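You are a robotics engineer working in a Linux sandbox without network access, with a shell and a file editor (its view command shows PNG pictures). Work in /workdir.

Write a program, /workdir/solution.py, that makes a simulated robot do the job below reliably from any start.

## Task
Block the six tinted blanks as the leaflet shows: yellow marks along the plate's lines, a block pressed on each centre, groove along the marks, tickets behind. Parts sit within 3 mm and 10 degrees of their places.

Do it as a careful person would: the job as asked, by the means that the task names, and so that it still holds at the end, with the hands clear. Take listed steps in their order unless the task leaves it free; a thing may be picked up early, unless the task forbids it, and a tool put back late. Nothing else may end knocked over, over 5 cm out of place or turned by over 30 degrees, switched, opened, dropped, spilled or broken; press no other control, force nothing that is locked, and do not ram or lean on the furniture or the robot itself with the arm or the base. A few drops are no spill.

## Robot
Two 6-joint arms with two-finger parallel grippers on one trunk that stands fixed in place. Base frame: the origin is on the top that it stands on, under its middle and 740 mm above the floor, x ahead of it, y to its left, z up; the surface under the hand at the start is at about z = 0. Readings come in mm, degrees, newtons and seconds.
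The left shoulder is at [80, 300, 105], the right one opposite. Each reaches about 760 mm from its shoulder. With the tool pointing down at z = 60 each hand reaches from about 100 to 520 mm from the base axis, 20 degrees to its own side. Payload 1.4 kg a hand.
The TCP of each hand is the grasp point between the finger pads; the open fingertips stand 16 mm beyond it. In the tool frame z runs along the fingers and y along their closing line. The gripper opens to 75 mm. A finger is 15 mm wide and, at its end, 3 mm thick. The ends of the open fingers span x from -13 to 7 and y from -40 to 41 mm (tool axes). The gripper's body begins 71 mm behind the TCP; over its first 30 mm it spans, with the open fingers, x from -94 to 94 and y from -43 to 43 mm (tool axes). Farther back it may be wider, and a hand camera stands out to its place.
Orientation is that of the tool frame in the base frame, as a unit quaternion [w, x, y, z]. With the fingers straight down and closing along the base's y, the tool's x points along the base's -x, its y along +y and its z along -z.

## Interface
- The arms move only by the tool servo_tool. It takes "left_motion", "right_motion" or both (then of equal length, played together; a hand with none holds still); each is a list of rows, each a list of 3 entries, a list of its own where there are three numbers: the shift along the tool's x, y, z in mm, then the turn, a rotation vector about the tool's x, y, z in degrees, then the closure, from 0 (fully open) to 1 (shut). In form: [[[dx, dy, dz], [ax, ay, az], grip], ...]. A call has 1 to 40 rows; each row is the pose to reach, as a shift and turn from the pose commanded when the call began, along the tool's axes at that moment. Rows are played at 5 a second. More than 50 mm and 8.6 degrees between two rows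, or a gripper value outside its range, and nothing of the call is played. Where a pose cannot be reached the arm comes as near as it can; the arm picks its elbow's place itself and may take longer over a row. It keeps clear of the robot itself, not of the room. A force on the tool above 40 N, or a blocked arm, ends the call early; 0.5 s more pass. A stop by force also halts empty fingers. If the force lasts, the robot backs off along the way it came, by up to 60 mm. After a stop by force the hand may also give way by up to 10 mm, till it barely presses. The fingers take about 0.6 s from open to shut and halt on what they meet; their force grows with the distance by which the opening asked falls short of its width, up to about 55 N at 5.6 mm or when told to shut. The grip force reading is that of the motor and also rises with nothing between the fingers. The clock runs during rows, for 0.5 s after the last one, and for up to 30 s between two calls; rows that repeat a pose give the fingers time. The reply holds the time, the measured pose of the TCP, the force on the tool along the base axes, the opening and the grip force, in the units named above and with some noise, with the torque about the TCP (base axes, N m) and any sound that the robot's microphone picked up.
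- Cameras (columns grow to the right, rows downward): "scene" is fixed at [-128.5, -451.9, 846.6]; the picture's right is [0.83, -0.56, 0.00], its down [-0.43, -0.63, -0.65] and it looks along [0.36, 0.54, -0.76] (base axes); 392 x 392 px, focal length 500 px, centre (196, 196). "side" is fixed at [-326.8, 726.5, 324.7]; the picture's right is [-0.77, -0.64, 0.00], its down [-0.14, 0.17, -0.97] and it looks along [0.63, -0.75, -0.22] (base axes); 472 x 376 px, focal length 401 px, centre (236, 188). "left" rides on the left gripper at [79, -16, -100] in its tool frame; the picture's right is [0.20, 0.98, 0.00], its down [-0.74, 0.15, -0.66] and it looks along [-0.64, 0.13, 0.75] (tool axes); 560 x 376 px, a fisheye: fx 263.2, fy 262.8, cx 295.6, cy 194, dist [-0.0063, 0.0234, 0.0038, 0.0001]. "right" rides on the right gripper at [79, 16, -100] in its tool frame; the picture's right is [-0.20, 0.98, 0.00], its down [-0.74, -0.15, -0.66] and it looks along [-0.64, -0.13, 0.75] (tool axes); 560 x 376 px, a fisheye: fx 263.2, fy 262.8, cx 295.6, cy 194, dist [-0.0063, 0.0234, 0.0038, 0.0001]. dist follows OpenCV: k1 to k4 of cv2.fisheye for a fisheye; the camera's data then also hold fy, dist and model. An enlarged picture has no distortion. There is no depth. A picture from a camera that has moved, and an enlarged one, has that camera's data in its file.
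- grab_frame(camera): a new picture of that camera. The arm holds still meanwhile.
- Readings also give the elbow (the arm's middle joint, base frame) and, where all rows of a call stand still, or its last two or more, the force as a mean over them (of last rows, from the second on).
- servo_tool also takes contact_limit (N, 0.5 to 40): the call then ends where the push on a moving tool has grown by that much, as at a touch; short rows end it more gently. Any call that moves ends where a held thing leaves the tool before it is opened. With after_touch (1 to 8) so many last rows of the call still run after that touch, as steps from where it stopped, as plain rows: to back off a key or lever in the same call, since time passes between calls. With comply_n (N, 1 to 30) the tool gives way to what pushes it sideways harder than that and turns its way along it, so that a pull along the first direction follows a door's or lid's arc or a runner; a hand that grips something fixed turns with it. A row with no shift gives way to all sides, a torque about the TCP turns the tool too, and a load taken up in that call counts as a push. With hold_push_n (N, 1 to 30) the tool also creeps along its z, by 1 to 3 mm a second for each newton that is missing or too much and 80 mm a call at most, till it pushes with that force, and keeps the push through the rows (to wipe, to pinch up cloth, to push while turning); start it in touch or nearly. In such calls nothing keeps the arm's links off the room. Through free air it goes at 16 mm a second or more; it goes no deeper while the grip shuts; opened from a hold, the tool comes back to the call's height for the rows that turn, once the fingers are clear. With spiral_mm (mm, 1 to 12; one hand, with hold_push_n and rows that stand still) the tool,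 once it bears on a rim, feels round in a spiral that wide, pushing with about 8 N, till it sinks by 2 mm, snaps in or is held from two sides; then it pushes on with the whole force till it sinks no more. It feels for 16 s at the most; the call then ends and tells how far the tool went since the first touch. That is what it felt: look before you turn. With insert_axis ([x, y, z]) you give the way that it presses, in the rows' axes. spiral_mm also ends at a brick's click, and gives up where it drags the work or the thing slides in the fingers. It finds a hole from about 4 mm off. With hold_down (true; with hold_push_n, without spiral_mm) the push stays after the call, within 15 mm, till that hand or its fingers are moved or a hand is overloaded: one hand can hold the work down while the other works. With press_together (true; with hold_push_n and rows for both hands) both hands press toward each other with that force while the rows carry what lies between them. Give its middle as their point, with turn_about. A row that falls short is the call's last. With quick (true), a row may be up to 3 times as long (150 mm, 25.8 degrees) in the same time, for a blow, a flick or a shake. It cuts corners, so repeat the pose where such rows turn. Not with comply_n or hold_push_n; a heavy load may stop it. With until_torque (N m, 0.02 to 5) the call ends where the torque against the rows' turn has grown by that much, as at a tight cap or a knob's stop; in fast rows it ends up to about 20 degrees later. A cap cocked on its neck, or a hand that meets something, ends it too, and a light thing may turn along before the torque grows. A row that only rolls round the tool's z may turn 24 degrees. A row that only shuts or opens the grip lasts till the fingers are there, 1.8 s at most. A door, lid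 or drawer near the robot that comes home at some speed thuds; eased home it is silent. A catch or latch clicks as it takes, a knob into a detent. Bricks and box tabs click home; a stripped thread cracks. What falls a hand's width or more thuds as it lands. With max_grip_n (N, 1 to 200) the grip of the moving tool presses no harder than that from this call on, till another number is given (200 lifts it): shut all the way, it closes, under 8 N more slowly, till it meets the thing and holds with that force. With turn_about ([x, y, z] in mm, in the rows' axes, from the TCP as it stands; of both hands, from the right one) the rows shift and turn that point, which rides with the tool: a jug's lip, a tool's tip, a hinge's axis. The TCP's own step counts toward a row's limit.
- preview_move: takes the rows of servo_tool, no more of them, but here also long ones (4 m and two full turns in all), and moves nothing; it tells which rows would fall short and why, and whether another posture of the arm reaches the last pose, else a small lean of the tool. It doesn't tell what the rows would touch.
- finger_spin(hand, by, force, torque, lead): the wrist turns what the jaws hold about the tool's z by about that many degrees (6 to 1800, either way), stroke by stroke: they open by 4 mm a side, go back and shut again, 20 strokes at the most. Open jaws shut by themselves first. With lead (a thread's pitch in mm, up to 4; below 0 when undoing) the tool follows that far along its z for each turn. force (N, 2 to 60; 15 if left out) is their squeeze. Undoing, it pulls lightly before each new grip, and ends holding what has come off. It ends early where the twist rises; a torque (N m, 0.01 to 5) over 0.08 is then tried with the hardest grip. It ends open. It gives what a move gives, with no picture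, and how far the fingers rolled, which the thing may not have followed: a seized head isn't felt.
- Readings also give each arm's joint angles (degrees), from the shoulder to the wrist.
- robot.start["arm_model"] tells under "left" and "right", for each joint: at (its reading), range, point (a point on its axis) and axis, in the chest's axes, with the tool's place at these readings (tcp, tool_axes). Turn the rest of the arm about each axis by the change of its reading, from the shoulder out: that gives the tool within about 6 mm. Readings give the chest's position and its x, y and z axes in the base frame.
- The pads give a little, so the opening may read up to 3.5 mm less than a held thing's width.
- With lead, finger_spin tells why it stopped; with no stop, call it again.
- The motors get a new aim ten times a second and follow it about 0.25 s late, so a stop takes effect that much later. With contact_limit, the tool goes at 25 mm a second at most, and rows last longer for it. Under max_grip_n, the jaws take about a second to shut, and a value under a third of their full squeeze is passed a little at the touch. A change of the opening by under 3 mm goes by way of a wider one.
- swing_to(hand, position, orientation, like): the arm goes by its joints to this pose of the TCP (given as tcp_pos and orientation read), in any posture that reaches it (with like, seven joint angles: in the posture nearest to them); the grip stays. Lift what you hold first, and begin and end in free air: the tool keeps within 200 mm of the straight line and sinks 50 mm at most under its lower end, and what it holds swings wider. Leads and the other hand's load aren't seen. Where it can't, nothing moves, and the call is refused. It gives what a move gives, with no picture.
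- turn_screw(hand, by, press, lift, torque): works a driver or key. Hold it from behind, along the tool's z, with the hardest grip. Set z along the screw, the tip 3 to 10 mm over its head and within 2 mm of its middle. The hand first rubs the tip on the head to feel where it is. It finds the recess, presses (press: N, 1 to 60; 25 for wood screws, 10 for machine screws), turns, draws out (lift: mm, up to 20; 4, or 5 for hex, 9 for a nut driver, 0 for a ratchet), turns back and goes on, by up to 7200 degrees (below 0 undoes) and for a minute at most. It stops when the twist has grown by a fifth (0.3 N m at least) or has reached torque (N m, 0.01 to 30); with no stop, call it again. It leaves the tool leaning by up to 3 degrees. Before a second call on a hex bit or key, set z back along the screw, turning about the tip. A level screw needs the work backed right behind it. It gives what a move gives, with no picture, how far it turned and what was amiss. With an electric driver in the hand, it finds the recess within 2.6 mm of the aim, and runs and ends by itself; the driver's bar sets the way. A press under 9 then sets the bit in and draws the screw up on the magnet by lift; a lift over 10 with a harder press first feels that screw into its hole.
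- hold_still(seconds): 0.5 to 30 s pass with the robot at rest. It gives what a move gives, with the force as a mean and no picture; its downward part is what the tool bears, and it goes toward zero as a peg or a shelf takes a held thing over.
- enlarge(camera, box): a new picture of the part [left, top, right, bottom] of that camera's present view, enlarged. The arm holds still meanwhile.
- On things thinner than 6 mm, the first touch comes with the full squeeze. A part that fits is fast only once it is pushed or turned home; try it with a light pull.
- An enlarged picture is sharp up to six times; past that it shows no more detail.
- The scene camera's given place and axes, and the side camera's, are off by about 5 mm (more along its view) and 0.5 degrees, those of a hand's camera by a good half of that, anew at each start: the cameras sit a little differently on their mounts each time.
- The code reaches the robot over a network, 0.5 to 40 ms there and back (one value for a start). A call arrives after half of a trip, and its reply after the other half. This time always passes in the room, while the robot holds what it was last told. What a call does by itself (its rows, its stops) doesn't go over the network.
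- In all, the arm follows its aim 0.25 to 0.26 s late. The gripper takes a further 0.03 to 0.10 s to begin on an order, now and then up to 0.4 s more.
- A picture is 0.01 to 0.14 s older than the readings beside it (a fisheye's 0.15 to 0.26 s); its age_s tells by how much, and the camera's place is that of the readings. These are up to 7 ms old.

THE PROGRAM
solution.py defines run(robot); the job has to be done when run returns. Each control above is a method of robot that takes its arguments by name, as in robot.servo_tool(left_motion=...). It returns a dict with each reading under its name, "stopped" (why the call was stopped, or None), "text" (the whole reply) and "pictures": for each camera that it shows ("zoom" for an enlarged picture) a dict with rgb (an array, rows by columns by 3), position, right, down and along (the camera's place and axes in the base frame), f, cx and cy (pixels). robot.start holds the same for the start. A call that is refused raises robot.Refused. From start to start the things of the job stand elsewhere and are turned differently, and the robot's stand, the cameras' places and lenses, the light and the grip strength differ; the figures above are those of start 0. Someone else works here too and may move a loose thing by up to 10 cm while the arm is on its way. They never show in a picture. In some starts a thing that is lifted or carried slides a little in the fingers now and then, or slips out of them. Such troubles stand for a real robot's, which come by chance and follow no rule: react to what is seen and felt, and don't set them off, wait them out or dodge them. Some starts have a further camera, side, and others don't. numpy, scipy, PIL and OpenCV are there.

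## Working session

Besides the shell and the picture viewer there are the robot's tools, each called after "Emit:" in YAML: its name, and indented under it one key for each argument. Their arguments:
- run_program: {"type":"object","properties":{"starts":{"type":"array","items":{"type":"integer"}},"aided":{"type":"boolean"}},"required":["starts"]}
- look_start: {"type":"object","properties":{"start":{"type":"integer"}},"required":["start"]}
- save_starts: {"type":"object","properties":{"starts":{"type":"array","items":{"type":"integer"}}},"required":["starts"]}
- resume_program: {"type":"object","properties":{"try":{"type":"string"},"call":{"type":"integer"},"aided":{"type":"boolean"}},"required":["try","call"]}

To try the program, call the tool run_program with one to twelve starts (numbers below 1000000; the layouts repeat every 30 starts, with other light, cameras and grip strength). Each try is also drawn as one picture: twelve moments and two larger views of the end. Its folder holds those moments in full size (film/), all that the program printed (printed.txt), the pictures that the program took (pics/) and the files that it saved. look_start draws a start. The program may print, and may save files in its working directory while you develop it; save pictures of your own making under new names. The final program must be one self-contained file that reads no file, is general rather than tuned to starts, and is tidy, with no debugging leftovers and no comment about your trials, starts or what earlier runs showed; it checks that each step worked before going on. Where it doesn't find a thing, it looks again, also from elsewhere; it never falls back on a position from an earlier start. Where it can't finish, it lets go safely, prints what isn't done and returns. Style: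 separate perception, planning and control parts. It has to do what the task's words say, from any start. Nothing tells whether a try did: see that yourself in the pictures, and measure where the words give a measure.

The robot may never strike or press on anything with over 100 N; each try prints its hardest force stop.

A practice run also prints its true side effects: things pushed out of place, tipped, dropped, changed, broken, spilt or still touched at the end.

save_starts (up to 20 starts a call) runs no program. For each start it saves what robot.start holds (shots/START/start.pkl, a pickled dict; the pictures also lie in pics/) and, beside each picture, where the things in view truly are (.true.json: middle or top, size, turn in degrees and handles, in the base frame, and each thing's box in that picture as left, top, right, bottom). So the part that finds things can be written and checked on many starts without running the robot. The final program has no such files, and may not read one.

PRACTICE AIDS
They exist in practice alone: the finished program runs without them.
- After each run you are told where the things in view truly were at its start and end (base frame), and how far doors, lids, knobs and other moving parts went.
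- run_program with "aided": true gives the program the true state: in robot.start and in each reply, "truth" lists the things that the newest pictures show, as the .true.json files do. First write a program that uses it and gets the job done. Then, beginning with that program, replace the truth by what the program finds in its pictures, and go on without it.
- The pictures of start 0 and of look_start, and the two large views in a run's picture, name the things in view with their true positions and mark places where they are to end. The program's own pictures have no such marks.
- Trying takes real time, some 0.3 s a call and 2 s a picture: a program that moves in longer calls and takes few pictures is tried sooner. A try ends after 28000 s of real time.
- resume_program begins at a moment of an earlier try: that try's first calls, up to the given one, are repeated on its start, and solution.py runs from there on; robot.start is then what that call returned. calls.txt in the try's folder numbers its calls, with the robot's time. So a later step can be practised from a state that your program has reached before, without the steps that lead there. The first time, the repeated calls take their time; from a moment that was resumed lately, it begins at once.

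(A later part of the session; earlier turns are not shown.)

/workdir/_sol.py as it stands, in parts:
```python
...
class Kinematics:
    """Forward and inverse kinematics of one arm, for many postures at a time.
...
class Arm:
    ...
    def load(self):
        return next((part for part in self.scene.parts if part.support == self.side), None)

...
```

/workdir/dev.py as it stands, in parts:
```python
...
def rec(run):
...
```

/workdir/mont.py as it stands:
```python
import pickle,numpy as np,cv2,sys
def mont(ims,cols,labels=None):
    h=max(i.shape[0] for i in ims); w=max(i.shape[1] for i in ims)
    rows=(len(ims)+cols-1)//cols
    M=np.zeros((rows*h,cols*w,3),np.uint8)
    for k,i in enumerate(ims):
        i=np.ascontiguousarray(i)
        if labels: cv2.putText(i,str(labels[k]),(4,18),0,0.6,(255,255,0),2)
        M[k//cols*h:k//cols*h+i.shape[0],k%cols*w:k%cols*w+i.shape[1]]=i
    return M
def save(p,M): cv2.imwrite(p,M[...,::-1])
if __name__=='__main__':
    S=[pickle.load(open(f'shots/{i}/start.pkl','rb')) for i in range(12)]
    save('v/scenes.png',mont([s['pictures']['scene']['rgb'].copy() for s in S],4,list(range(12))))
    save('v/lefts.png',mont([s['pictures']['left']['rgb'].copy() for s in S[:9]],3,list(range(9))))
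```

View /workdir/v/a.png

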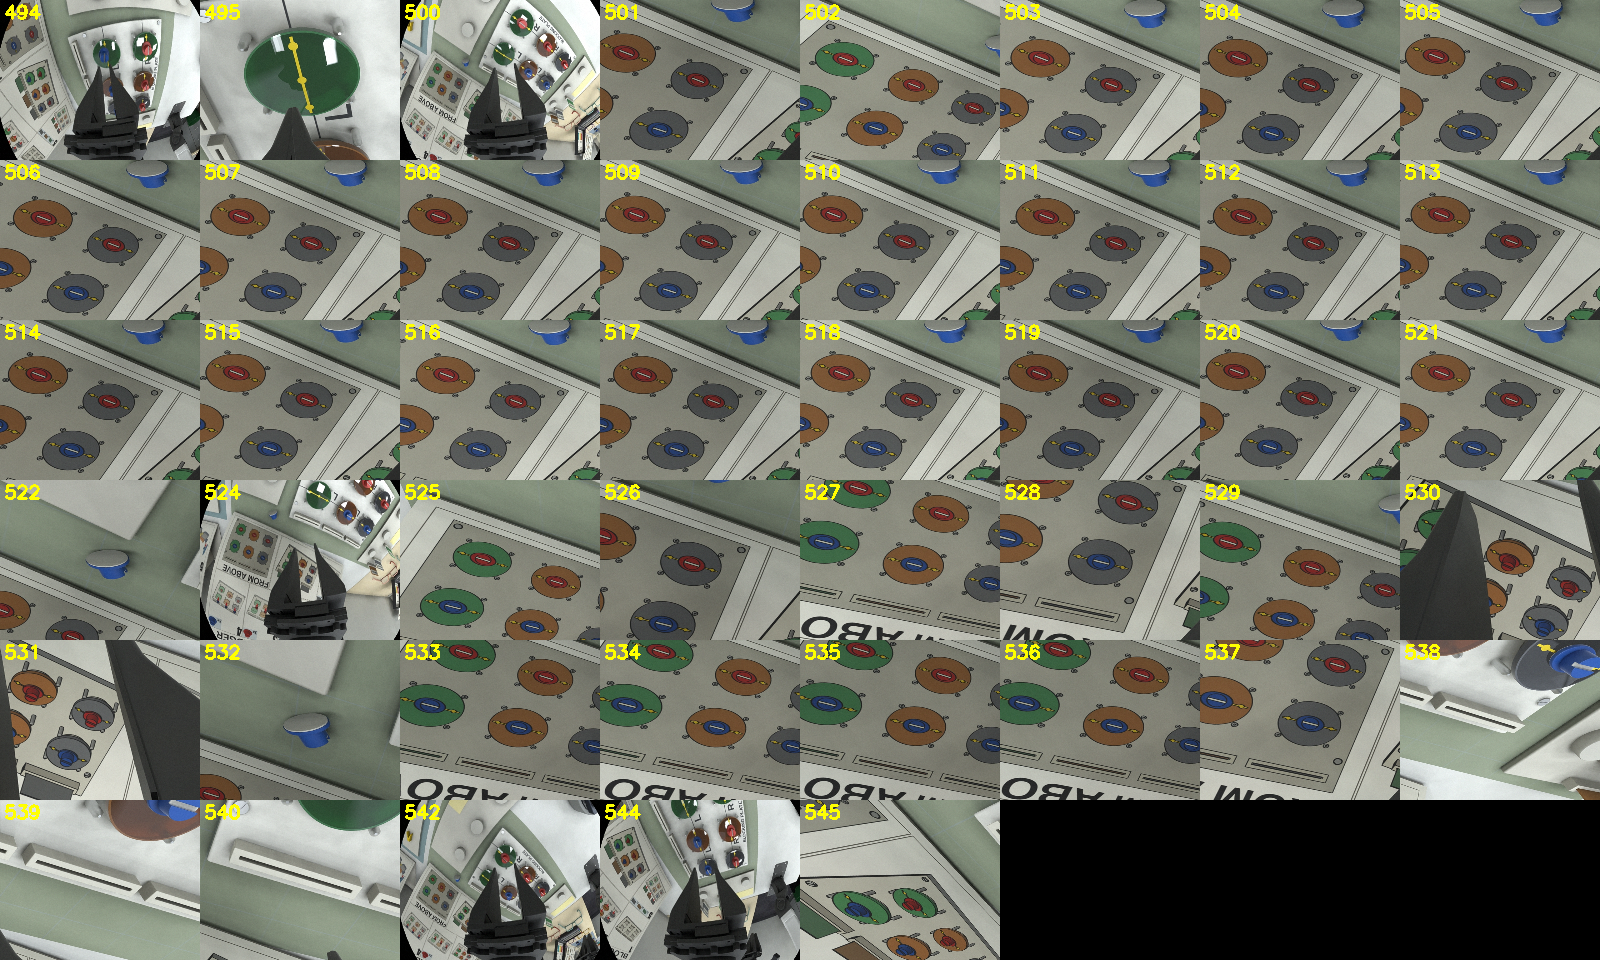

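```bash
cd /workdir && grep -v "  id #" runs/037_start305/log.txt | awk '/grey ticket/{f=1} f{print}' | head -120
```

```text
PICK #777 grey ticket left lean 0 cost 0.0 [413 302 8] sag [-0.0 -0.4 1.2 -0.6 -0.1 -0.5] fr [0.2 0.3 0.1 0.5 0.5 0.2]
   #781 al 0.88 ticket 0.99 d[-0.3 0.1 1.5 -6.6 -0.0 -0.2] hand[-3.3 -1.1 22.6 0.1 0.6 0.3]
   #785 al 0.79 ticket 0.93 hand[-2.7 0.5 7.5 -0.6 -0.0 0.2]
    nudge 3x [-4.0 -0.2 0.1] -> [0.1 -0.7 0.1]
   #793 al 0.76 ticket 0.96 hand[-9.4 1.3 -0.7 -0.2 0.1 0.3]
    nudge 5x [-9.5 -0.1 0.2] -> [-0.1 0.2 0.2]
   #801 al 0.73 ticket 0.77 hand[0.5 0.4 -0.0 -3.0 -0.6 0.3]
   #805 al 0.84 ticket 0.93 d[-0.9 -0.3 3.1 0.2 -0.3 -0.0] w0.3 held[-1.5 0.0 6.5]
   #808 al 0.86 ticket 0.98 d[-0.8 -0.3 2.7 0.2 -0.4 -0.0] miss[-0.9 1.5 36.3 0.6 -0.8 0.2] F[2 -1 1]
    poise [33 29 77 71 89 -57]
   #811 al 0.83 ticket 1.00 d[-0.9 -0.1 3.0 0.4 -0.7 0.3] miss[2.9 0.1 24.9 1.3 -3.7 -0.2] F[3 -3 1]
    nudge 2x [-0.5 1.8 0.1] -> [-0.2 -0.3 0.2]
   #815 al 0.83 ticket 0.99 d[-0.8 -0.4 2.4 0.2 -0.4 -0.0] miss[0.9 1.6 25.4 1.6 -3.2 -0.5] F[3 -1 -0]
    nudge 3x [-0.6 -0.1 0.2] -> [-0.2 0.1 0.3]
   #820 al 0.85 ticket 1.00 d[-1.0 -0.4 2.6 0.2 -0.5 -0.0] miss[0.9 2.1 24.5 1.6 -3.3 -0.5] F[-1 1 -1]
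   #823 al 0.80 ticket 0.98 miss[-1.5 0.3 16.1 0.4 -1.0 -0.1] F[-3 3 -1]
    poise [32 28 79 69 87 -58]
   #826 al 0.81 ticket 0.92 miss[-0.3 0.4 22.2 0.7 -3.4 -0.1] F[3 -2 1]
    nudge 3x [-1.2 -0.4 0.1] -> [-0.1 -0.3 0.1]
   #831 al 0.83 ticket 0.99 d[0.7 -0.4 3.0 0.2 -2.2 -0.0] miss[2.0 2.2 23.0 1.7 -5.1 -0.4] F[3 -3 1]
    nudge 5x [1.0 0.5 0.2] -> [0.1 0.2 0.3]
   #838 al 0.83 ticket 0.99 d[-0.8 -0.4 2.7 0.2 -0.7 -0.0] miss[0.9 1.8 23.1 1.7 -5.1 -0.4] F[-0 -1 0]
   #841 al 0.84 ticket 0.98 miss[-1.2 -0.6 15.5 0.4 -3.7 -0.3] F[1 0 1]
    poise [32 28 80 69 88 -57]
   #844 al 0.85 ticket 0.91 miss[-0.8 -1.1 20.1 0.2 -3.5 -0.5] F[0 0 -2]
    nudge 6x [-2.8 0.3 0.3] -> [0.3 -0.0 0.2]
   #852 al 0.83 ticket 0.96 d[-1.0 -0.3 2.7 0.2 -1.4 -0.0] miss[1.6 3.4 26.0 2.3 -5.3 -0.0] F[2 -1 -0]
    nudge 3x [1.0 -0.2 -0.1] -> [0.2 -0.3 -0.1]
   #857 al 0.84 ticket 0.98 miss[2.3 2.0 26.9 2.2 -5.5 0.1] F[2 -1 -1]
    nudge 8x [0.1 0.9 -0.1] -> [0.0 0.8 -0.0]
   #867 al 0.83 ticket 0.96 d[-1.3 -0.4 2.4 0.2 -0.3 -0.0] miss[2.0 2.4 27.7 2.3 -5.6 -0.1] F[1 -1 0]
   #870 al 0.84 ticket 0.95 d[-1.9 -0.6 -0.3 -0.7 2.3 0.2] miss[1.1 1.3 15.8 1.1 -5.3 0.3] F[-2 1 1]
    poise [33 29 77 71 89 -57]
   #873 al 0.85 ticket 0.99 d[-1.0 -0.4 2.3 0.2 0.2 -0.0] miss[0.5 1.3 28.4 1.4 -3.7 -0.1] F[0 -0 0]
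    nudge 3x [-0.8 -0.5 0.0] -> [-0.3 -0.3 0.0]
   #878 al 0.85 ticket 0.99 d[-0.9 -0.4 2.7 0.2 -0.4 -0.0] miss[1.9 1.6 28.8 1.4 -3.9 -0.2] F[3 -2 1]
   #881 al 0.82 ticket 0.96 miss[1.2 -0.8 16.4 -0.6 -2.9 -0.3] F[1 -0 1]
    poise [33 29 78 70 89 -56]
   #884 al 0.84 ticket 0.98 d[-1.1 -0.4 2.4 0.2 -0.3 -0.1] miss[2.1 3.8 24.4 1.9 -3.6 0.1] F[4 -2 0]
    nudge 6x [1.8 -0.8 -0.1] -> [0.1 0.2 0.1]
   #892 al 0.86 ticket 0.99 d[-0.8 -0.4 2.4 0.2 -0.6 -0.0] miss[2.3 1.7 25.9 1.5 -4.0 -0.1] F[1 0 -1]
   #895 al 0.85 ticket 0.94 miss[1.1 0.1 16.0 0.2 -3.1 -0.3] F[-2 1 0]
    poise [32 29 78 71 89 -57]
   #898 al 0.84 ticket 1.00 d[-0.8 -0.4 2.6 0.2 -0.5 -0.0] miss[0.5 1.8 23.1 1.2 -3.7 0.1] F[2 -2 0]
   #901 al 0.83 ticket 0.94 miss[-1.7 -0.5 15.3 -0.3 -1.8 -0.1] F[-3 2 -1]
    poise [32 28 79 69 88 -57]
   #904 al 0.84 ticket 0.98 d[0.4 -0.4 2.7 0.2 -1.8 -0.0] miss[2.0 2.6 26.1 2.0 -4.7 0.1] F[0 -1 -0]
    nudge 3x [1.0 0.1 -0.1] -> [0.1 -0.1 -0.1]
   #909 al 0.85 ticket 0.98 d[-0.6 -0.5 2.2 0.2 -0.6 -0.0] miss[1.4 1.7 27.1 1.9 -4.8 0.1] F[0 -2 -1]
   #912 al 0.84 ticket 0.97 d[-2.0 -0.6 -1.1 -0.5 2.6 -0.1] miss[0.1 -0.6 16.5 0.2 -3.8 -0.3] F[-2 1 -0]
    poise [32 29 78 70 89 -56]
   #915 al 0.83 ticket 0.99 d[-0.3 -0.2 3.4 0.4 -0.6 -0.1] miss[-1.4 1.6 22.7 1.4 -3.4 0.5] F[3 -1 -2]
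    nudge 2x [-0.5 -1.8 -0.3] -> [-0.1 0.1 0.1]
   #919 al 0.83 ticket 0.99 d[-1.4 -0.5 2.0 0.2 -0.6 -0.0] miss[0.9 1.3 25.0 1.4 -4.5 -0.2] F[1 -2 0]
   #922 al 0.84 ticket 0.97 miss[-0.4 0.7 19.4 0.4 -2.8 -0.3] F[0 -0 1]
    poise [32 28 79 69 88 -57]
   #925 al 0.83 ticket 1.00 d[0.3 -0.4 2.8 0.2 -1.8 -0.0] miss[2.7 2.3 23.2 1.6 -4.8 -0.2] F[2 -3 -0]
    nudge 8x [0.9 1.1 0.1] -> [0.4 -0.5 0.1]
   #935 al 0.80 ticket 0.98 d[-0.6 -0.5 2.3 0.2 -0.5 -0.0] miss[1.0 2.9 25.2 2.1 -4.7 -0.2] F[1 -0 -1]
   #938 al 0.83 ticket 0.94 miss[0.8 1.9 16.0 0.8 -3.2 -0.9] F[-3 2 -0]
    poise [32 28 79 70 88 -57]
   #941 al 0.83 ticket 0.94 d[-1.1 -0.2 3.0 0.2 -1.1 -0.1] miss[0.2 1.2 22.9 1.6 -4.1 0.4] F[2 -1 -1]
    nudge 2x [0.3 -0.8 -0.3] -> [0.1 0.2 -0.2]
   #945 al 0.82 ticket 0.91 d[-1.9 -0.5 0.1 -0.6 1.9 0.1] miss[0.2 0.3 24.5 1.2 -3.3 0.2] F[2 -1 0]
    nudge 5x [-0.9 -0.4 -0.1] -> [0.3 -0.2 -0.2]
   #952 al 0.83 ticket 0.99 d[0.3 -0.4 2.9 0.1 -1.7 -0.0] miss[2.8 1.4 26.6 2.0 -5.0 0.4] F[3 -2 0]
    nudge 2x [1.0 0.8 -0.3] -> [0.1 0.1 -0.2]
   #956 al 0.84 ticket 0.99 d[-1.1 -0.3 2.8 0.2 -0.6 -0.0] miss[1.6 1.2 27.4 2.0 -5.0 0.3] F[-0 -0 -2]
   #959 al 0.84 ticket 0.96 d[-1.0 -0.4 2.5 0.1 -0.3 -0.1] miss[-0.1 -0.9 16.1 0.6 -4.0 0.3] F[-2 1 -0]
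    poise [32 28 79 70 89 -57]
   #962 al 0.83 ticket 0.97 miss[-1.2 0.8 22.5 0.9 -3.4 -0.3] F[1 -0 -1]
    nudge 3x [-1.7 -1.6 0.2] -> [0.2 0.3 0.2]
   #967 al 0.82 ticket 0.99 d[-0.8 -0.3 2.8 0.2 -0.8 -0.0] miss[2.2 1.9 23.7 1.4 -4.7 0.2] F[2 -1 -1]
    nudge 7x [0.7 0.1 -0.2] -> [-0.1 0.3 -0.1]
   #976 al 0.83 ticket 0.98 d[-0.9 -0.3 2.7 0.2 -0.5 -0.0] miss[2.5 1.4 26.6 1.6 -4.9 0.1] F[2 -0 -0]
   #979 al 0.83 ticket 0.96 miss[1.3 -0.7 17.5 0.0 -3.9 -0.4] F[-2 1 -1]
    poise [32 28 78 70 89 -56]
   #982 al 0.84 ticket 0.99 d[-0.8 -0.3 2.8 0.2 -0.7 -0.0] miss[-0.1 2.4 25.6 1.7 -4.1 0.5] F[1 -1 -2]
    nudge 7x [0.5 -0.9 -0.3] -> [0.2 0.0 -0.3]
   #991 al 0.84 ticket 0.98 d[-0.9 -0.4 2.5 0.2 -0.4 -0.0] miss[0.7 2.0 27.5 1.8 -4.6 0.5] F[3 -2 0]
   #994 al 0.81 ticket 0.99 d[-2.7 -0.5 -0.4 -0.7 2.9 0.7] miss[-0.4 0.9 18.8 0.9 -3.8 0.8] F[-2 2 -0]
!! setback #994 the grey ticket does not go into its place
PUT BACK #994
   #997 al 0.86 ticket 0.98 d[5.6 -0.1 2.3 1.0 8.8 1.2] miss[-2.6 -0.9 34.4 0.7 -0.1 -0.1] F[3 -1 2]
    poise [5 17 94 67 89 -80]
   #1000 al 0.84 ticket 0.83 d[2.8 -0.1 -0.2 3.0 5.0 0.6] miss[-0.6 3.0 29.1 2.2 -2.8 -0.2] F[3 -1 1]
    nudge 3x [-0.4 -0.8 0.1] -> [-0.0 0.1 0.1]
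   #1005 al 0.83 ticket 0.85 d[5.0 -0.9 -0.5 -0.6 8.3 0.7] miss[-0.1 3.7 30.9 1.8 -2.1 -0.5] F[2 -1 -0]
   #1008 al 0.80 ticket 0.86 d[5.6 -0.6 1.8 -0.4 10.5 1.3] miss[-1.3 0.2 15.3 -0.6 -1.0 -0.2] F[0 -0 1]
    poise [4 16 95 66 87 -81]
   #1011 al 0.80 ticket 0.84 d[6.0 -0.6 0.6 -0.2 9.1 0.8] miss[1.5 3.6 30.1 2.8 -3.1 -0.4] F[3 -0 0]
    nudge 3x [-0.1 0.8 0.2] -> [0.3 -0.3 0.2]
   #1016 al 0.83 ticket 0.87 d[-3.0 -1.7 -6.1 -0.8 0.7 -0.2] miss[1.8 5.1 33.4 3.9 -4.4 -0.3] F[2 -1 -0]
    nudge 3x [0.9 0.8 0.1] -> [-0.0 -0.3 0.2]
   #1021 al 0.82 ticket 0.88 d[-5.3 -1.8 -6.3 -1.0 2.8 0.0] miss[0.2 5.1 36.4 4.2 -4.4 -0.6] F[2 -1 -0]
   #1024 al 0.76 ticket 0.90 d[5.3 -0.6 0.9 0.3 10.2 0.4] miss[-1.2 0.3 15.4 0.2 -3.0 -0.7] F[-2 -1 0]
    poise [4 17 95 66 87 -81]
   #1027 al 0.87 ticket 0.96 d[0.1 -0.2 2.7 0.2 -1.6 -0.0] miss[0.1 2.0 23.7 2.2 -4.3 -0.1] F[1 0 -2]
   #1030 al 0.85 ticket 0.95 d[-0.8 -0.3 2.7 0.4 -0.5 0.2] miss[0.1 0.7 17.4 1.2 -4.3 0.1] F[-2 0 0]
    poise [5 19 94 67 89 -81]
   #1033 al 0.88 ticket 0.96 miss[-3.7 0.4 22.1 0.6 -1.7 -0.2] F[-0 1 -2]
    nudge 5x [-1.2 -3.0 0.1] -> [-0.2 0.2 0.2]
   #1040 al 0.88 ticket 0.95 d[0.2 -0.4 2.5 0.2 -1.7 -0.0] miss[1.5 1.3 23.2 1.3 -4.2 -0.2] F[2 0 -0]
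    nudge 2x [-0.0 1.0 0.1] -> [0.1 -0.0 0.0]
   #1044 al 0.89 ticket 0.94 d[-0.4 -0.4 2.1 0.2 -0.4 -0.0] miss[1.7 1.6 24.4 1.6 -4.4 -0.3] F[2 -1 -1]
    nudge 1x [0.0 1.1 0.1] -> [-0.1 0.1 0.1]
   #1047 al 0.88 ticket 0.92 d[-1.5 -0.3 2.2 0.2 -0.2 0.1] miss[-1.6 2.2 25.8 1.9 -3.6 -0.2] F[1 -1 -1]
   #1050 al 0.88 ticket 0.96 d[-0.5 -0.2 3.0 0.4 -0.6 0.2] miss[-1.5 0.2 19.4 0.8 -3.5 -0.1] F[0 -0 1]
    poise [5 18 94 67 88 -81]
   #1053 al 0.88 ticket 0.94 d[-0.4 -0.5 1.7 0.2 -0.5 -0.0] miss[-1.0 1.4 25.7 1.8 -3.6 -0.2] F[2 0 -1]
    nudge 1x [-1.2 -1.5 0.1] -> [-0.2 0.1 0.2]
   #1056 al 0.88 ticket 0.75 d[3.8 -0.5 -1.1 1.1 4.8 0.1] miss[0.8 3.0 27.2 1.9 -3.6 -0.6] F[2 -0 -0]
   #1059 al 0.85 ticket 0.92 d[-1.6 -0.4 0.4 -0.4 1.2 0.3] miss[-0.9 1.0 16.5 0.0 -2.1 -0.3] F[-4 0 -1]
    poise [4 17 94 66 87 -81]
   #1062 al 0.86 ticket 0.84 d[4.9 -0.7 0.7 -0.1 10.0 1.0] miss[1.0 2.9 26.8 2.1 -3.2 -0.5] F[5 -1 2]
    nudge 7x [-0.1 1.1 0.3] -> [-0.2 -0.2 -0.1]
   #1071 al 0.87 ticket 0.82 d[5.9 -0.9 0.1 -0.4 9.6 0.6] miss[-0.2 2.8 27.9 2.1 -2.3 -0.4] F[1 -1 0]
   #1074 al 0.86 ticket 0.95 d[0.7 -0.1 3.7 0.5 -3.0 0.0] miss[0.4 0.6 16.6 0.8 -4.4 0.1] F[-1 -0 0]
    poise [5 18 94 67 89 -81]
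   #1077 al 0.88 ticket 0.90 d[-1.5 -0.6 -0.3 -0.5 1.6 0.0] miss[-3.0 -0.2 24.4 0.8 -2.1 0.1] F[0 0 -2]
```

```bash
cd /workdir && grep -v "  id #" runs/037_start306/log.txt | awk '/ticket left/{f=1} f{print}' | head -70; cat src/40_plan.py
```

```text
PICK #387 green ticket left lean 5 cost 0.3 [322 653 8] sag [-0.1 -0.1 -0.2 -0.1 -0.1 -0.1] fr [0.2 0.8 0.5 0.6 0.4 0.4]
   #391 al 0.66 ticket 1.00 hand[-3.2 2.4 23.6 0.3 0.0 0.3]
   #395 al 0.66 ticket 1.00 hand[-3.9 3.8 -1.7 -0.0 0.3 0.1]
    nudge 3x [1.0 -5.2 0.1] -> [0.8 -0.1 0.1]
   #400 al 0.64 ticket 0.99 hand[0.8 0.2 0.5 1.7 1.4 -0.0]
   #404 al 0.68 ticket 0.76 w0.0 held[-1.7 -0.2 8.3]
   #407 al 0.96 ticket 0.96 miss[-3.8 -1.2 31.6 0.2 0.1 0.5] F[4 0 1]
    poise [-4 28 78 74 96 87]
   #410 al 0.92 ticket 0.97 miss[-0.4 1.9 24.3 1.3 2.7 0.2] F[4 -0 1]
   #413 al 0.93 ticket 0.98 miss[-0.3 -0.4 10.6 -0.7 2.3 0.3] F[-1 -1 1]
   #416 al 0.97 ticket 0.96 miss[1.2 0.3 0.6 0.1 0.2 -0.3] F[4 -1 2]
   #420 al 0.95 ticket 0.97 AT[0.0 -0.0 0.0]
PICK #420 grey ticket left lean 15 cost 1.3 [393 651 8] sag [0.1 0.0 -0.2 -0.1 0.1 -0.0] fr [0.2 0.8 0.5 0.6 0.4 0.4]
   #423 al 0.70 ticket 0.96 hand[-0.7 -0.5 19.3 -0.3 0.7 0.1]
   #426 al 0.69 ticket 0.96 hand[-1.1 1.6 1.7 -0.1 0.1 -0.1]
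   #430 al 0.71 ticket 0.99 w0.0 held[-0.3 0.1 9.0]
   #433 al 0.78 ticket 0.93 d[2.4 0.4 0.9 0.4 -1.5 0.2] miss[2.9 0.9 28.9 -0.2 -0.8 0.2] F[5 2 1]
    poise [-20 33 71 70 108 69]
   #436 al 0.71 ticket 0.86 miss[1.5 1.8 22.7 1.3 1.7 -0.1] F[4 2 1]
    nudge 8x [-0.3 1.6 0.1] -> [0.7 0.7 0.4]
   #446 al 0.74 ticket 0.85 d[0.0 0.6 1.9 0.5 1.0 0.5] miss[-1.2 1.8 24.3 1.2 2.6 -0.4] F[-3 0 0]
   #449 al 0.81 ticket 0.97 miss[-1.7 0.3 11.6 -0.9 3.1 -0.9] F[-2 -1 1]
   #452 al 0.83 ticket 0.95 miss[-2.6 0.3 12.3 -0.0 2.3 -0.7] F[2 -0 10]
   #455 al 0.79 ticket 0.94 miss[-2.6 0.6 12.6 0.6 2.0 -0.4] F[2 -0 11]
   #458 al 0.75 ticket 0.92 d[0.7 0.3 1.6 -0.3 0.7 0.1] miss[-2.8 0.7 12.6 0.6 1.9 -0.4] F[4 -1 12]
!! setback #459 a move of the left arm was refused: row 1 steps farther than a row can; nothing moved
PUT BACK #459
   #462 al 0.67 ticket 0.94 miss[2.1 -0.8 3.3 0.1 -2.6 0.1] F[4 2 3]
    poise [-45 45 56 67 103 44]
   #465 al 0.75 ticket 0.96 miss[2.3 -0.7 3.7 0.7 1.7 0.0] F[4 3 3]
    nudge 40x [-0.0 0.8 -0.0] -> [3.5 -1.3 0.1]
   #507 al 0.80 ticket 0.97 d[1.2 0.2 1.7 -0.4 0.1 0.2] miss[-5.5 -4.3 12.0 13.9 16.8 1.1] F[-4 -3 6]
    nudge 40x [4.6 -5.4 -0.0] -> [11.2 -10.3 -0.6]
   #549 al 0.71 ticket 0.99 d[0.7 -0.1 2.5 -0.4 0.3 0.1] miss[-11.2 -7.2 20.7 23.5 26.9 3.1] F[-6 -5 7]
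    poise [-44 45 56 64 104 44]
   #553 al 0.57 ticket 0.94 miss[-3.0 0.7 3.7 1.0 6.4 -0.1] F[-2 -2 -1]
   #556 al 0.66 ticket 0.98 miss[1.6 -0.1 6.8 2.7 6.9 -1.2] F[2 3 2]
   #560 al 0.67 ticket 0.94 d[0.7 0.5 1.7 -0.3 0.5 -0.2] miss[0.9 0.0 3.7 0.8 0.1 -0.1] F[-4 -3 6]
   #563 al 0.68 ticket 0.94 d[0.7 0.5 1.7 -0.3 0.7 -0.3] miss[0.9 0.0 3.4 0.8 0.0 0.1] F[2 2 11]
   #566 al 0.67 ticket 0.96 d[0.7 0.5 1.6 -0.4 0.7 -0.3] miss[1.1 0.1 3.4 1.0 0.3 -0.2] F[4 4 15]
    poise [-45 52 43 73 104 46]
   #569 al 0.64 ticket 0.93 miss[1.0 -0.2 4.8 0.7 2.5 0.4] F[3 5 2]
    nudge 40x [0.6 0.2 -0.3] -> [1.4 -2.3 -0.0]
   #611 al 0.62 ticket 0.99 miss[-2.0 -3.2 12.8 13.2 14.0 0.6] F[0 1 6]
    nudge 40x [1.8 -2.8 0.1] -> [3.5 -4.9 -0.3]
   #653 al 0.70 ticket 0.98 miss[-6.1 -4.3 17.9 18.2 18.0 1.9] F[-6 -6 5]
    nudge 40x [3.8 -6.0 -0.4] -> [8.2 -10.3 -0.9]
   #695 al 0.78 ticket 0.98 miss[-11.2 -5.6 19.1 21.1 21.8 3.3] F[-2 -1 5]
   #698 al 0.74 ticket 0.98 miss[-11.5 -5.5 19.2 21.1 21.8 3.6] F[-3 -2 2]
    poise [-44 51 45 70 107 46]
   #702 al 0.70 ticket 0.98 miss[-8.7 -0.6 9.7 -0.1 5.2 0.4] F[-4 -2 1]
    nudge 40x [5.5 -5.7 0.1] -> [5.8 -3.6 -0.4]
   #744 al 0.74 ticket 1.00 miss[-3.8 -3.1 11.4 10.1 14.5 1.6] F[-0 -1 4]
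    nudge 40x [2.3 -4.8 -0.5] -> [3.5 -6.8 -0.6]
   #786 al 0.77 ticket 0.99 miss[-3.2 -2.4 17.3 12.6 16.4 1.6] F[-6 -6 1]
    nudge 40x [1.9 -4.0 -0.5] -> [4.4 -5.7 -0.2]
   #828 al 0.72 ticket 1.00 miss[-4.9 -2.7 17.6 12.1 16.2 1.2] F[-4 -4 3]
   #831 al 0.78 ticket 0.99 miss[-5.1 -1.9 16.3 11.8 16.0 1.1] F[-3 -2 7]
    poise [-44 51 44 70 108 46]
   #834 al 0.77 ticket 0.93 miss[-5.5 -0.6 13.5 0.1 4.4 -0.4] F[-4 -4 2]
    nudge 40x [3.9 -2.9 0.4] -> [2.0 -1.0 -0.2]
   #876 al 0.72 ticket 0.99 miss[0.2 -0.4 11.7 6.8 9.8 0.1] F[-0 1 1]
    nudge 40x [1.7 0.1 0.0] -> [2.2 0.7 -0.0]
   #918 al 0.72 ticket 0.96 d[0.5 0.2 1.7 -0.1 0.2 0.1] miss[0.5 -0.5 14.5 9.4 12.2 0.4] F[-4 -3 2]
    nudge 40x [1.3 0.2 -0.1] -> [1.2 -0.6 -0.3]
   #960 al 0.70 ticket 0.97 miss[-0.0 -1.9 15.5 9.7 12.9 0.5] F[-4 -4 1]
   #963 al 0.70 ticket 0.97 miss[-0.3 -1.5 13.7 9.3 12.6 0.3] F[-4 -3 5]
   #968 al 0.66 ticket 0.90 miss[-3.4 -0.2 15.1 0.4 2.8 -0.6] F[-5 -4 8]
   #971 al 0.81 ticket 0.95 miss[-3.8 -0.2 14.6 0.5 2.8 -0.4] F[-2 -4 10]
   #974 al 0.81 ticket 0.95 miss[-4.0 -0.2 14.7 0.7 2.8 -0.4] F[1 -1 12]


# ======================================================================================
# Planning
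# ======================================================================================

JOINT_ROOM = 3.0          # degrees to keep from the joints' ends


def upright(point, heading, lean):
    """A hand at a point, fingers down, then leaning by so much toward a heading."""
    return shift(*point) @ turn(Z, heading) @ turn(Y, -lean) @ DOWN


def raised(arm, pose, height):
    """The posture over a pose at a height, leaning outward as far as the reach demands."""
    x, y, _ = pose[:3, 3]
    sideways = turn(Z, arm.kinematics.azimuth((x, y)))[:3, 1]
    options = [shift(x, y, height) @ turn(sideways, -lean) @ shift(*-pose[:3, 3]) @ pose
               for lean in (0, 1, *range(2, 46, 2))]
    postures, room = arm.solve(options)
    return postures[np.argmax(np.minimum(room, JOINT_ROOM - 1))]


def route(arm, goal):
    """Postures from where the arm is to a pose, by way of a height that clears the bench."""
    start, load = arm.pose, arm.load
    safe = 135.0 if load and load.kind == "ticket" else 100.0
    if distance(start, goal) < 12 and np.linalg.norm(untwist(inverse(start) @ goal)[3:]) < 10:
        safe = max(start[2, 3], goal[2, 3])

    def column(pose):
        heights = np.linspace(pose[2, 3], max(safe, pose[2, 3]), 2 + int(max(0, safe - pose[2, 3]) / 20))
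        return [raised(arm, pose, height) for height in heights]

    up, down = column(start)[1:], column(goal)[::-1]
    across = np.linspace(up[-1], down[0], 2 + int(np.abs(down[0] - up[-1]).max() / 12))[1:-1]
    across = [posture if pose[2, 3] > safe - 3 else raised(arm, pose, safe)
              for posture, pose in zip(across, arm.forward(across))]
    return up + across + down


def viewpoint(arm, point, away, swing=0.0):
    """A pose from which the camera sees a point clear of the fingers, or None."""
    heading = arm.kinematics.azimuth(point) + swing
    sight = arm.mount[:3, 3] + away * unit([-0.45, 0.12 * arm.sign, 1])
    poses = [upright(point, heading, lean) @ shift(*-sight) for lean in range(0, 41, 4)]
    room = arm.solve(poses)[1]
    return next((pose for pose, free in zip(poses, room) if free > JOINT_ROOM and pose[2, 3] > 95), None)


def parking(arm, work_y):
    """A drawn-in pose clear of the other hand's work, and no farther out, where a wall may be."""
    base = arm.kinematics.base
    outward = np.clip(arm.sign * (work_y - base[1]) + 300, 0, 160)
    heading = arm.sign * np.degrees(np.arcsin(outward / 190))
    return upright(carry(flat(*base[:2], heading), (190, 0, 150)), heading, 0)


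@dataclass
class Handling:
    """How a kind of part is held. Heights are over the part's underside."""

    width: float             # between the pads
    opening: float           # of the fingers, to go round it
    squeeze: float           # newtons
    contact: float           # height of the middle of the pads' touch
    tips: float              # height of the fingertips
    slack: float             # by how much the grasp may be off, sideways or in height
    bend: float              # of the elbow, below which it gets hard to set the part down exactly
    headings: tuple          # of the hand about the part, each with its cost
    flips: tuple = (0, 180)  # the turns in its place that count as right
    offsets: tuple = (0,)    # of the grasp along the part's x
    sways: tuple = (0,)      # by which it can lean about its x in a slot


HANDLING = {
    "blank": Handling(55.0, 67.0, 30.0, 2.7, -6.0, 2.8, 65, tuple(
        (quarter + skew, abs(skew) / 8) for quarter in range(0, 360, 90) for skew in (0, -8, 8))),
    "block": Handling(15.0, 28.0, 55.0, 10.0, 5.3, 2.2, 80, tuple((heading, 0) for heading in range(0, 360, 15))),
    "ticket": Handling(1.1, 14.0, 30.0, 41.0, 32.0, 2.5, 75, ((0, 0), (180, 0)),
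                       flips=(0,), offsets=(0, -10, 10, -20, 20), sways=(0, -2.7, 2.7)),
}
HOVER = 25.0


@dataclass
class Plan:
    cost: float
    arm: object
    grip: np.ndarray         # the hand in the part's frame
    flip: np.ndarray         # the part in its place's frame


@lru_cache(maxsize=None)
def grips(kind):
    """The ways to hold a kind of part: the hand's poses in the part's frame, and their costs."""
    how, poses, costs = HANDLING[kind], [], []
    for (heading, cost), offset, lean in itertools.product(how.headings, how.offsets, range(-15, 36, 5)):
        across = lean / 15 if kind == "block" else -1.0
        sine, cosine = np.sin(np.radians(lean)), np.cos(np.radians(lean))
        corner = max((7 - across) * sine, (-5 - across) * sine)
        along = FINGER_END - (how.contact - how.tips - corner) / cosine
        poses.append(upright((offset, 0, how.contact), heading, lean) @ shift(-across, 0, -along))
        costs.append(cost + abs(offset) / 10 + (lean / (14 if lean > 0 else 7)) ** 2)
    return np.array(poses), np.array(costs)


def reach_costs(arm, poses, bend=45):
    """What it costs an arm to work at each pose and just over it; infinite out of reach.

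    It is dear to stretch the arm, and to bring its camera near its own foot.
    """
    postures, room = arm.solve(poses)
    room = np.minimum(room, arm.solve(shift(z=HOVER / 2) @ poses)[1])
    stretch = np.maximum(0, bend - postures[:, Kinematics.ELBOW]) / 15
    camera = (arm.kinematics.forward(postures) @ arm.mount)[:, :2, 3] - arm.kinematics.base[:2]
    cramp = np.maximum(0, 100 - np.linalg.norm(camera, axis=1)) / 6
    return np.where(room > JOINT_ROOM, np.maximum(0, 10 - room) / 4 + stretch ** 2 + cramp ** 2, np.inf)


def crowding_cost(pose, opening, obstacles):
    """What it costs to have a hand at a pose among the obstacles; infinite if they touch."""
    gap = np.inf
    for solid in hand_solids(opening) + [CAMERA_BRACKET]:
        solid = solid.at(pose)
        low, high = solid.wire.min(axis=0) - 10, solid.wire.max(axis=0) + 10
        for other in obstacles:
            if (other.wire.max(axis=0) > low).all() and (other.wire.min(axis=0) < high).all():
                gap = min(gap, solid.gap(other))
    return np.maximum(0, 8 - gap) ** 2 / 8 if gap > 1.5 else np.inf


def repeat_costs(poses, failed):
    """What it costs to have the hand turned as it was in the tries that failed."""
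    return sum(3.0 * (np.einsum("nij,ij->n", poses[:, :3, :3], pose[:3, :3]) > 2.8) for pose in failed)


def plan_transfer(scene, part, goal, arms, ignore, failed):
    """The cheapest way to take a part from where it is to a goal, or None."""
    source, how = scene.pose(part), HANDLING[part.kind]
    poses, costs = grips(part.kind)
    costs = costs + repeat_costs(source @ poses, failed)
    options = []
    for arm, angle in itertools.product(arms, how.sways):
        sway = shift(z=SLOT_DEPTH) @ turn(X, angle) @ shift(z=-SLOT_DEPTH)
        picking = costs + abs(angle) + reach_costs(arm, source @ sway @ poses) + (0 if arm.side == "left" else 1)
        usable = np.isfinite(picking)
        for flip in [turn(Z, yaw) @ sway for yaw in how.flips] if usable.any() else ():
            total = picking[usable] + reach_costs(arm, goal @ flip @ poses[usable], how.bend)
            options += [(Plan(cost, arm, sway @ grip, flip), goal @ flip @ grip)
                        for cost, grip in zip(total, poses[usable])]
    obstacles, best = scene.obstacles(but=(part, *ignore)), None
    for plan, end in sorted(options, key=lambda option: option[0].cost):
        if plan.cost >= (best.cost if best else np.inf):
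            break
        plan.cost += sum(crowding_cost(pose, how.opening, obstacles) for pose in (source @ plan.grip, end))
        if plan.cost < (best.cost if best else np.inf):
            best = plan
    return best
```

```bash
cd /workdir && cat > tq.py <<'E'
# tq.py run first last : aims (joint space, integrated from the rows) against the readings; no pictures loaded
import sys,glob,pickle
from dev import *
d=sorted(glob.glob(f'/workdir/runs/*{sys.argv[1]}*'))[-1]
S,C=pickle.load(open(d+'/rec.pkl','rb'))
K={s:Kinematics(S,s) for s in('left','right')}
for i in range(int(sys.argv[2]),int(sys.argv[3])+1):
    n,k,r=C[i-1]
    if n!='servo_tool': continue
    s='left' if 'left_motion' in k else 'right'
    R=np.array([a+b for a,b,c in k[s+'_motion']])
    if isinstance(r,tuple): print(i,'REFUSED',R[0],len(R)); continue
    print(i,r[s+'_tcp_pos'],np.array(r[s+'_joint angles'])[Kinematics.JOINTS],'w',r[s+'_grip_width'],'F',r[s+'_contact_force'],len(R),R[-1],[ (a,b) for a,b in r.items() if not a.startswith(('left','right','chest')) and a not in('time','text','pictures') and b])
E
python3 tq.py 037_start306 431 475; echo; python3 tq.py 037_start306 1600 1743 | tail -22
```

```text
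431 [456.1, 458.0, 86.5] [-21.4  36.3  64.2  76.2 104.7  68.7] w 0.0 F [4.7, 1.9, 1.0] 16 [173.16 -63.82 -59.24   1.08  -1.83  -1.69] []
434 [455.7, 457.8, 80.5] [-20.1  33.2  70.6  70.4 108.   69.2] w 0.0 F [4.2, 1.7, 1.2] 4 [ 2.31  0.18  7.04  1.11 -4.14 -0.13] []
437 [453.6, 460.5, 79.7] [-20.2  33.2  70.8  70.5 108.8  69.2] w 0.0 F [2.5, 0.6, 0.4] 3 [ 0.6   1.58  4.83 -1.21  0.45  0.94] []
438 [456.4, 459.6, 80.4] [-20.1  33.3  70.5  70.2 108.5  69.2] w 0.0 F [-4.6, -0.3, -1.5] 3 [ 0.13 -1.13 -0.07  0.27  0.08 -0.07] []
439 [455.2, 460.1, 80.5] [-20.2  33.3  70.5  70.5 108.5  69.2] w 0.0 F [-3.0, -1.7, -1.4] 3 [-0.21  0.72  0.07 -0.18 -0.09  0.02] []
440 [456.5, 459.6, 80.2] [-20.1  33.3  70.5  70.2 108.4  69.1] w 0.0 F [-1.6, -0.7, -0.8] 3 [ 0.69 -0.38 -0.19  0.14  0.25  0.11] []
441 [453.6, 458.6, 80.9] [-20.1  33.3  70.3  71.1 108.4  69.1] w 0.0 F [-6.3, -1.6, -3.0] 3 [-0.15  0.64  0.05 -0.14 -0.07  0.12] []
442 [455.8, 459.6, 81.3] [-20.1  33.3  70.4  70.5 108.4  69. ] w 0.0 F [1.7, 1.2, 0.5] 3 [ 0.49  0.57 -0.11 -0.11  0.14  0.06] []
443 [454.6, 459.6, 81.0] [-20.2  33.3  70.4  70.7 108.4  68.9] w 0.0 F [-1.7, 0.5, 0.2] 3 [-0.11 -0.02  0.02  0.02 -0.03  0.11] []
444 [456.0, 459.0, 81.1] [-20.1  33.3  70.4  70.4 108.4  68.8] w 0.0 F [-2.8, 0.3, 0.0] 3 [-0.16 -0.23  0.03  0.06 -0.04  0.07] []
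447 [455.4, 459.5, 68.2] [-20.2  35.3  70.   70.6 108.3  68.6] w 0.0 F [-1.8, -0.6, 1.3] 6 [ 7.85  0.47 21.6  -2.72  1.08  1.11] []
450 [454.4, 461.4, 68.3] [-21.1  34.7  71.   69.6 106.6  68.1] w 0.0 F [2.1, -0.4, 9.6] 5 [ 2.15 -0.12 11.75  1.24  3.28 -1.05] []
453 [454.3, 461.9, 68.4] [-21.5  34.2  71.8  68.9 106.   68.2] w 0.0 F [2.1, -0.3, 11.4] 5 [ 0.31 -0.34  2.59  0.12  0.66 -0.83] []
456 [454.3, 462.3, 68.6] [-21.6  34.1  71.8  68.8 105.6  68. ] w 0.0 F [3.9, -0.7, 12.5] 5 [0.45 0.21 3.07 0.07 0.27 0.18] []
459 REFUSED [-10.65   0.15 -49.41   2.78  -4.88  -0.92] 2
460 [393.4, 644.3, 59.4] [-46.1  51.4  44.5  75.8  99.6  43. ] w 0.0 F [4.3, 2.2, 3.2] 18 [-182.     58.22   31.28    1.15    1.54    0.78] []
463 [394.1, 640.0, 59.0] [-44.7  45.2  55.8  67.5 102.6  43.9] w 0.0 F [4.0, 3.3, 3.0] 5 [ 1.82 -1.96 -1.07  0.03 -5.82 -0.69] []
466 [393.2, 640.1, 59.4] [-44.9  43.5  58.6  65.3 102.5  43.9] w 0.0 F [2.5, 2.6, 0.5] 7 [-1.69  0.56 -8.02  1.68 -0.08 -0.29] []
467 [392.7, 639.9, 59.8] [-44.9  42.3  60.7  63.5 102.5  43.9] w 0.0 F [2.2, 2.8, 0.7] 7 [-0.78  0.79 -1.59  0.87 -0.78 -0.41] []
468 [392.2, 639.6, 59.9] [-44.9  41.   63.   61.7 102.5  44. ] w 0.0 F [2.6, 2.3, 0.0] 8 [-0.52  0.37 -1.72  0.72 -0.77 -0.39] []
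469 [391.6, 639.3, 60.0] [-44.9  39.7  65.2  59.8 102.5  44. ] w 0.0 F [3.6, 3.1, -0.3] 8 [-0.45  0.33 -1.74  0.69 -0.72 -0.23] []
470 [391.9, 638.6, 58.4] [-44.8  39.8  65.4  59.6 102.5  44. ] w 0.0 F [-1.7, -1.5, 7.4] 3 [14.94  4.51 31.23 -2.42  2.48  0.76] []
471 [391.3, 638.7, 59.8] [-44.9  38.7  67.1  58.2 102.5  43.9] w 0.0 F [3.7, 3.2, 1.7] 7 [-11.26  -2.7  -28.1    2.8   -2.71  -0.86] []
472 [390.8, 638.6, 59.9] [-44.9  37.9  68.5  57.  102.5  43.8] w 0.0 F [1.6, 2.0, -0.2] 8 [-0.77  0.49 -1.63  0.59 -0.77 -0.11] []
473 [390.2, 638.6, 60.2] [-45.   36.9  70.2  55.5 102.5  43.8] w 0.0 F [0.4, 0.5, -1.4] 8 [-0.64  0.31 -1.58  0.52 -0.55 -0.19] []
474 [389.8, 638.2, 60.4] [-45.   36.   71.7  54.1 102.5  43.8] w 0.0 F [3.2, 2.2, -1.5] 8 [-0.74  0.4  -1.57  0.57 -0.63 -0.28] []
475 [389.4, 638.2, 58.4] [-45.   36.2  71.8  54.  102.4  43.8] w 0.0 F [-1.6, -1.2, 8.1] 3 [16.91  5.44 30.43 -2.5   2.89  0.89] []

1718 [445.2, 646.0, 38.7] [-35.   55.5  44.5  68.2 124.1  57.7] w 14.4 F [-1.2, -1.1, 2.7] 3 [-1.38  0.13  0.37 -0.37 -0.49 -1.33] []
1719 [445.2, 646.1, 38.8] [-34.9  55.6  44.3  68.5 124.7  59.2] w 14.4 F [5.2, 2.2, 4.7] 3 [-0.26  0.86  0.13 -0.45 -0.18 -1.12] []
1720 [445.0, 646.2, 38.7] [-34.9  55.7  44.3  68.8 124.8  60.7] w 14.0 F [4.2, 1.1, 3.4] 3 [ 0.42 -0.13 -0.07 -0.19  0.08 -1.24] []
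1721 [445.0, 646.0, 38.5] [-34.9  55.7  44.3  69.  125.   61.9] w 14.0 F [1.3, 0.2, 4.2] 3 [ 0.59  0.35 -0.09 -0.29  0.12 -1.19] []
1722 [451.2, 636.8, 38.5] [-33.1  55.8  44.4  69.6 126.8  63.6] w 14.0 F [0.7, 0.6, 1.2] 6 [  6.3   -8.96 -23.37   1.92  -1.08  -0.27] []
1723 [459.4, 620.2, 34.0] [-31.1  56.2  44.6  70.7 126.9  65.5] w 14.4 F [-6.0, -3.1, -2.0] 5 [10.54 -4.3  -3.92 -0.5  -1.14  0.42] []
1724 [467.7, 603.4, 26.5] [-29.   56.9  44.8  71.5 126.9  67.1] w 14.4 F [-1.9, -1.0, -0.6] 3 [20.2  -5.25 -4.51 -0.21  0.62  1.11] []
1725 [476.0, 591.1, 23.0] [-27.1  58.3  43.2  73.  127.7  68.8] w 14.4 F [-3.5, -0.5, 0.4] 2 [25.25 -5.85  0.76 -0.75  0.76  1.7 ] []
1728 [483.2, 580.0, 17.5] [-25.2  59.6  42.2  73.8 129.   69.6] w 14.0 F [1.9, 1.5, 2.1] 3 [ 9.96 -7.4  -6.64  0.36 -1.2   0.94] []
1729 [483.0, 580.1, 17.6] [-25.2  59.7  42.   74.1 129.5  70.6] w 14.0 F [-2.9, 0.3, 0.3] 3 [-3.07  2.71  0.82 -0.84 -1.14 -0.49] []
1730 [483.1, 579.8, 17.3] [-25.   60.1  41.5  74.7 129.8  71.6] w 14.4 F [-3.5, -0.9, 1.3] 3 [-0.84  1.15  0.27 -0.45 -0.36 -0.88] []
1731 [482.2, 580.1, 17.6] [-25.   60.   41.7  74.9 130.4  72.4] w 14.4 F [1.4, 0.8, 2.2] 3 [ 0.    2.85  0.08 -0.7  -0.12 -0.3 ] []
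1732 [482.2, 580.0, 17.5] [-24.9  60.   41.8  75.1 130.7  73.6] w 14.4 F [5.1, 2.4, 3.0] 3 [-1.48  0.51  0.4  -0.3  -0.53 -0.78] []
1733 [481.8, 580.1, 17.5] [-24.9  60.2  41.5  75.6 130.8  74.6] w 14.4 F [0.8, 0.6, 1.2] 3 [-0.83 -0.96  0.21 -0.01 -0.27 -1.14] []
1734 [480.7, 580.0, 17.4] [-24.8  60.   42.1  75.6 131.3  75.7] w 14.4 F [-1.1, 0.1, 2.2] 3 [ 0.76  3.18 -0.12 -0.74  0.13 -0.38] []
1735 [478.1, 580.9, 17.9] [-24.9  60.1  41.8  76.4 131.7  76.6] w 14.0 F [4.2, 2.0, 1.6] 3 [-1.35 -0.6   0.34 -0.08 -0.46 -1.03] []
1736 [480.8, 576.0, 14.4] [-23.   64.1  36.5  80.7 135.9  77.6] w 14.0 F [-4.8, 1.1, 15.0] 14 [58.57 -3.46 28.27 -3.61  1.1   5.64] []
1737 REFUSED [-37.31   0.58 -44.28   3.23  -4.94  -2.88] 22
1738 REFUSED [-28.23  -1.23 -45.75   3.79  -4.85  -1.75] 3
1740 REFUSED [-36.15  -1.14 -53.47   4.28  -4.94  -2.3 ] 22
1742 REFUSED [-36.15  -1.14 -53.47   4.28  -4.94  -2.3 ] 22
1743 REFUSED [-36.15  -1.14 -53.47   4.28  -4.94  -2.3 ] 22
```

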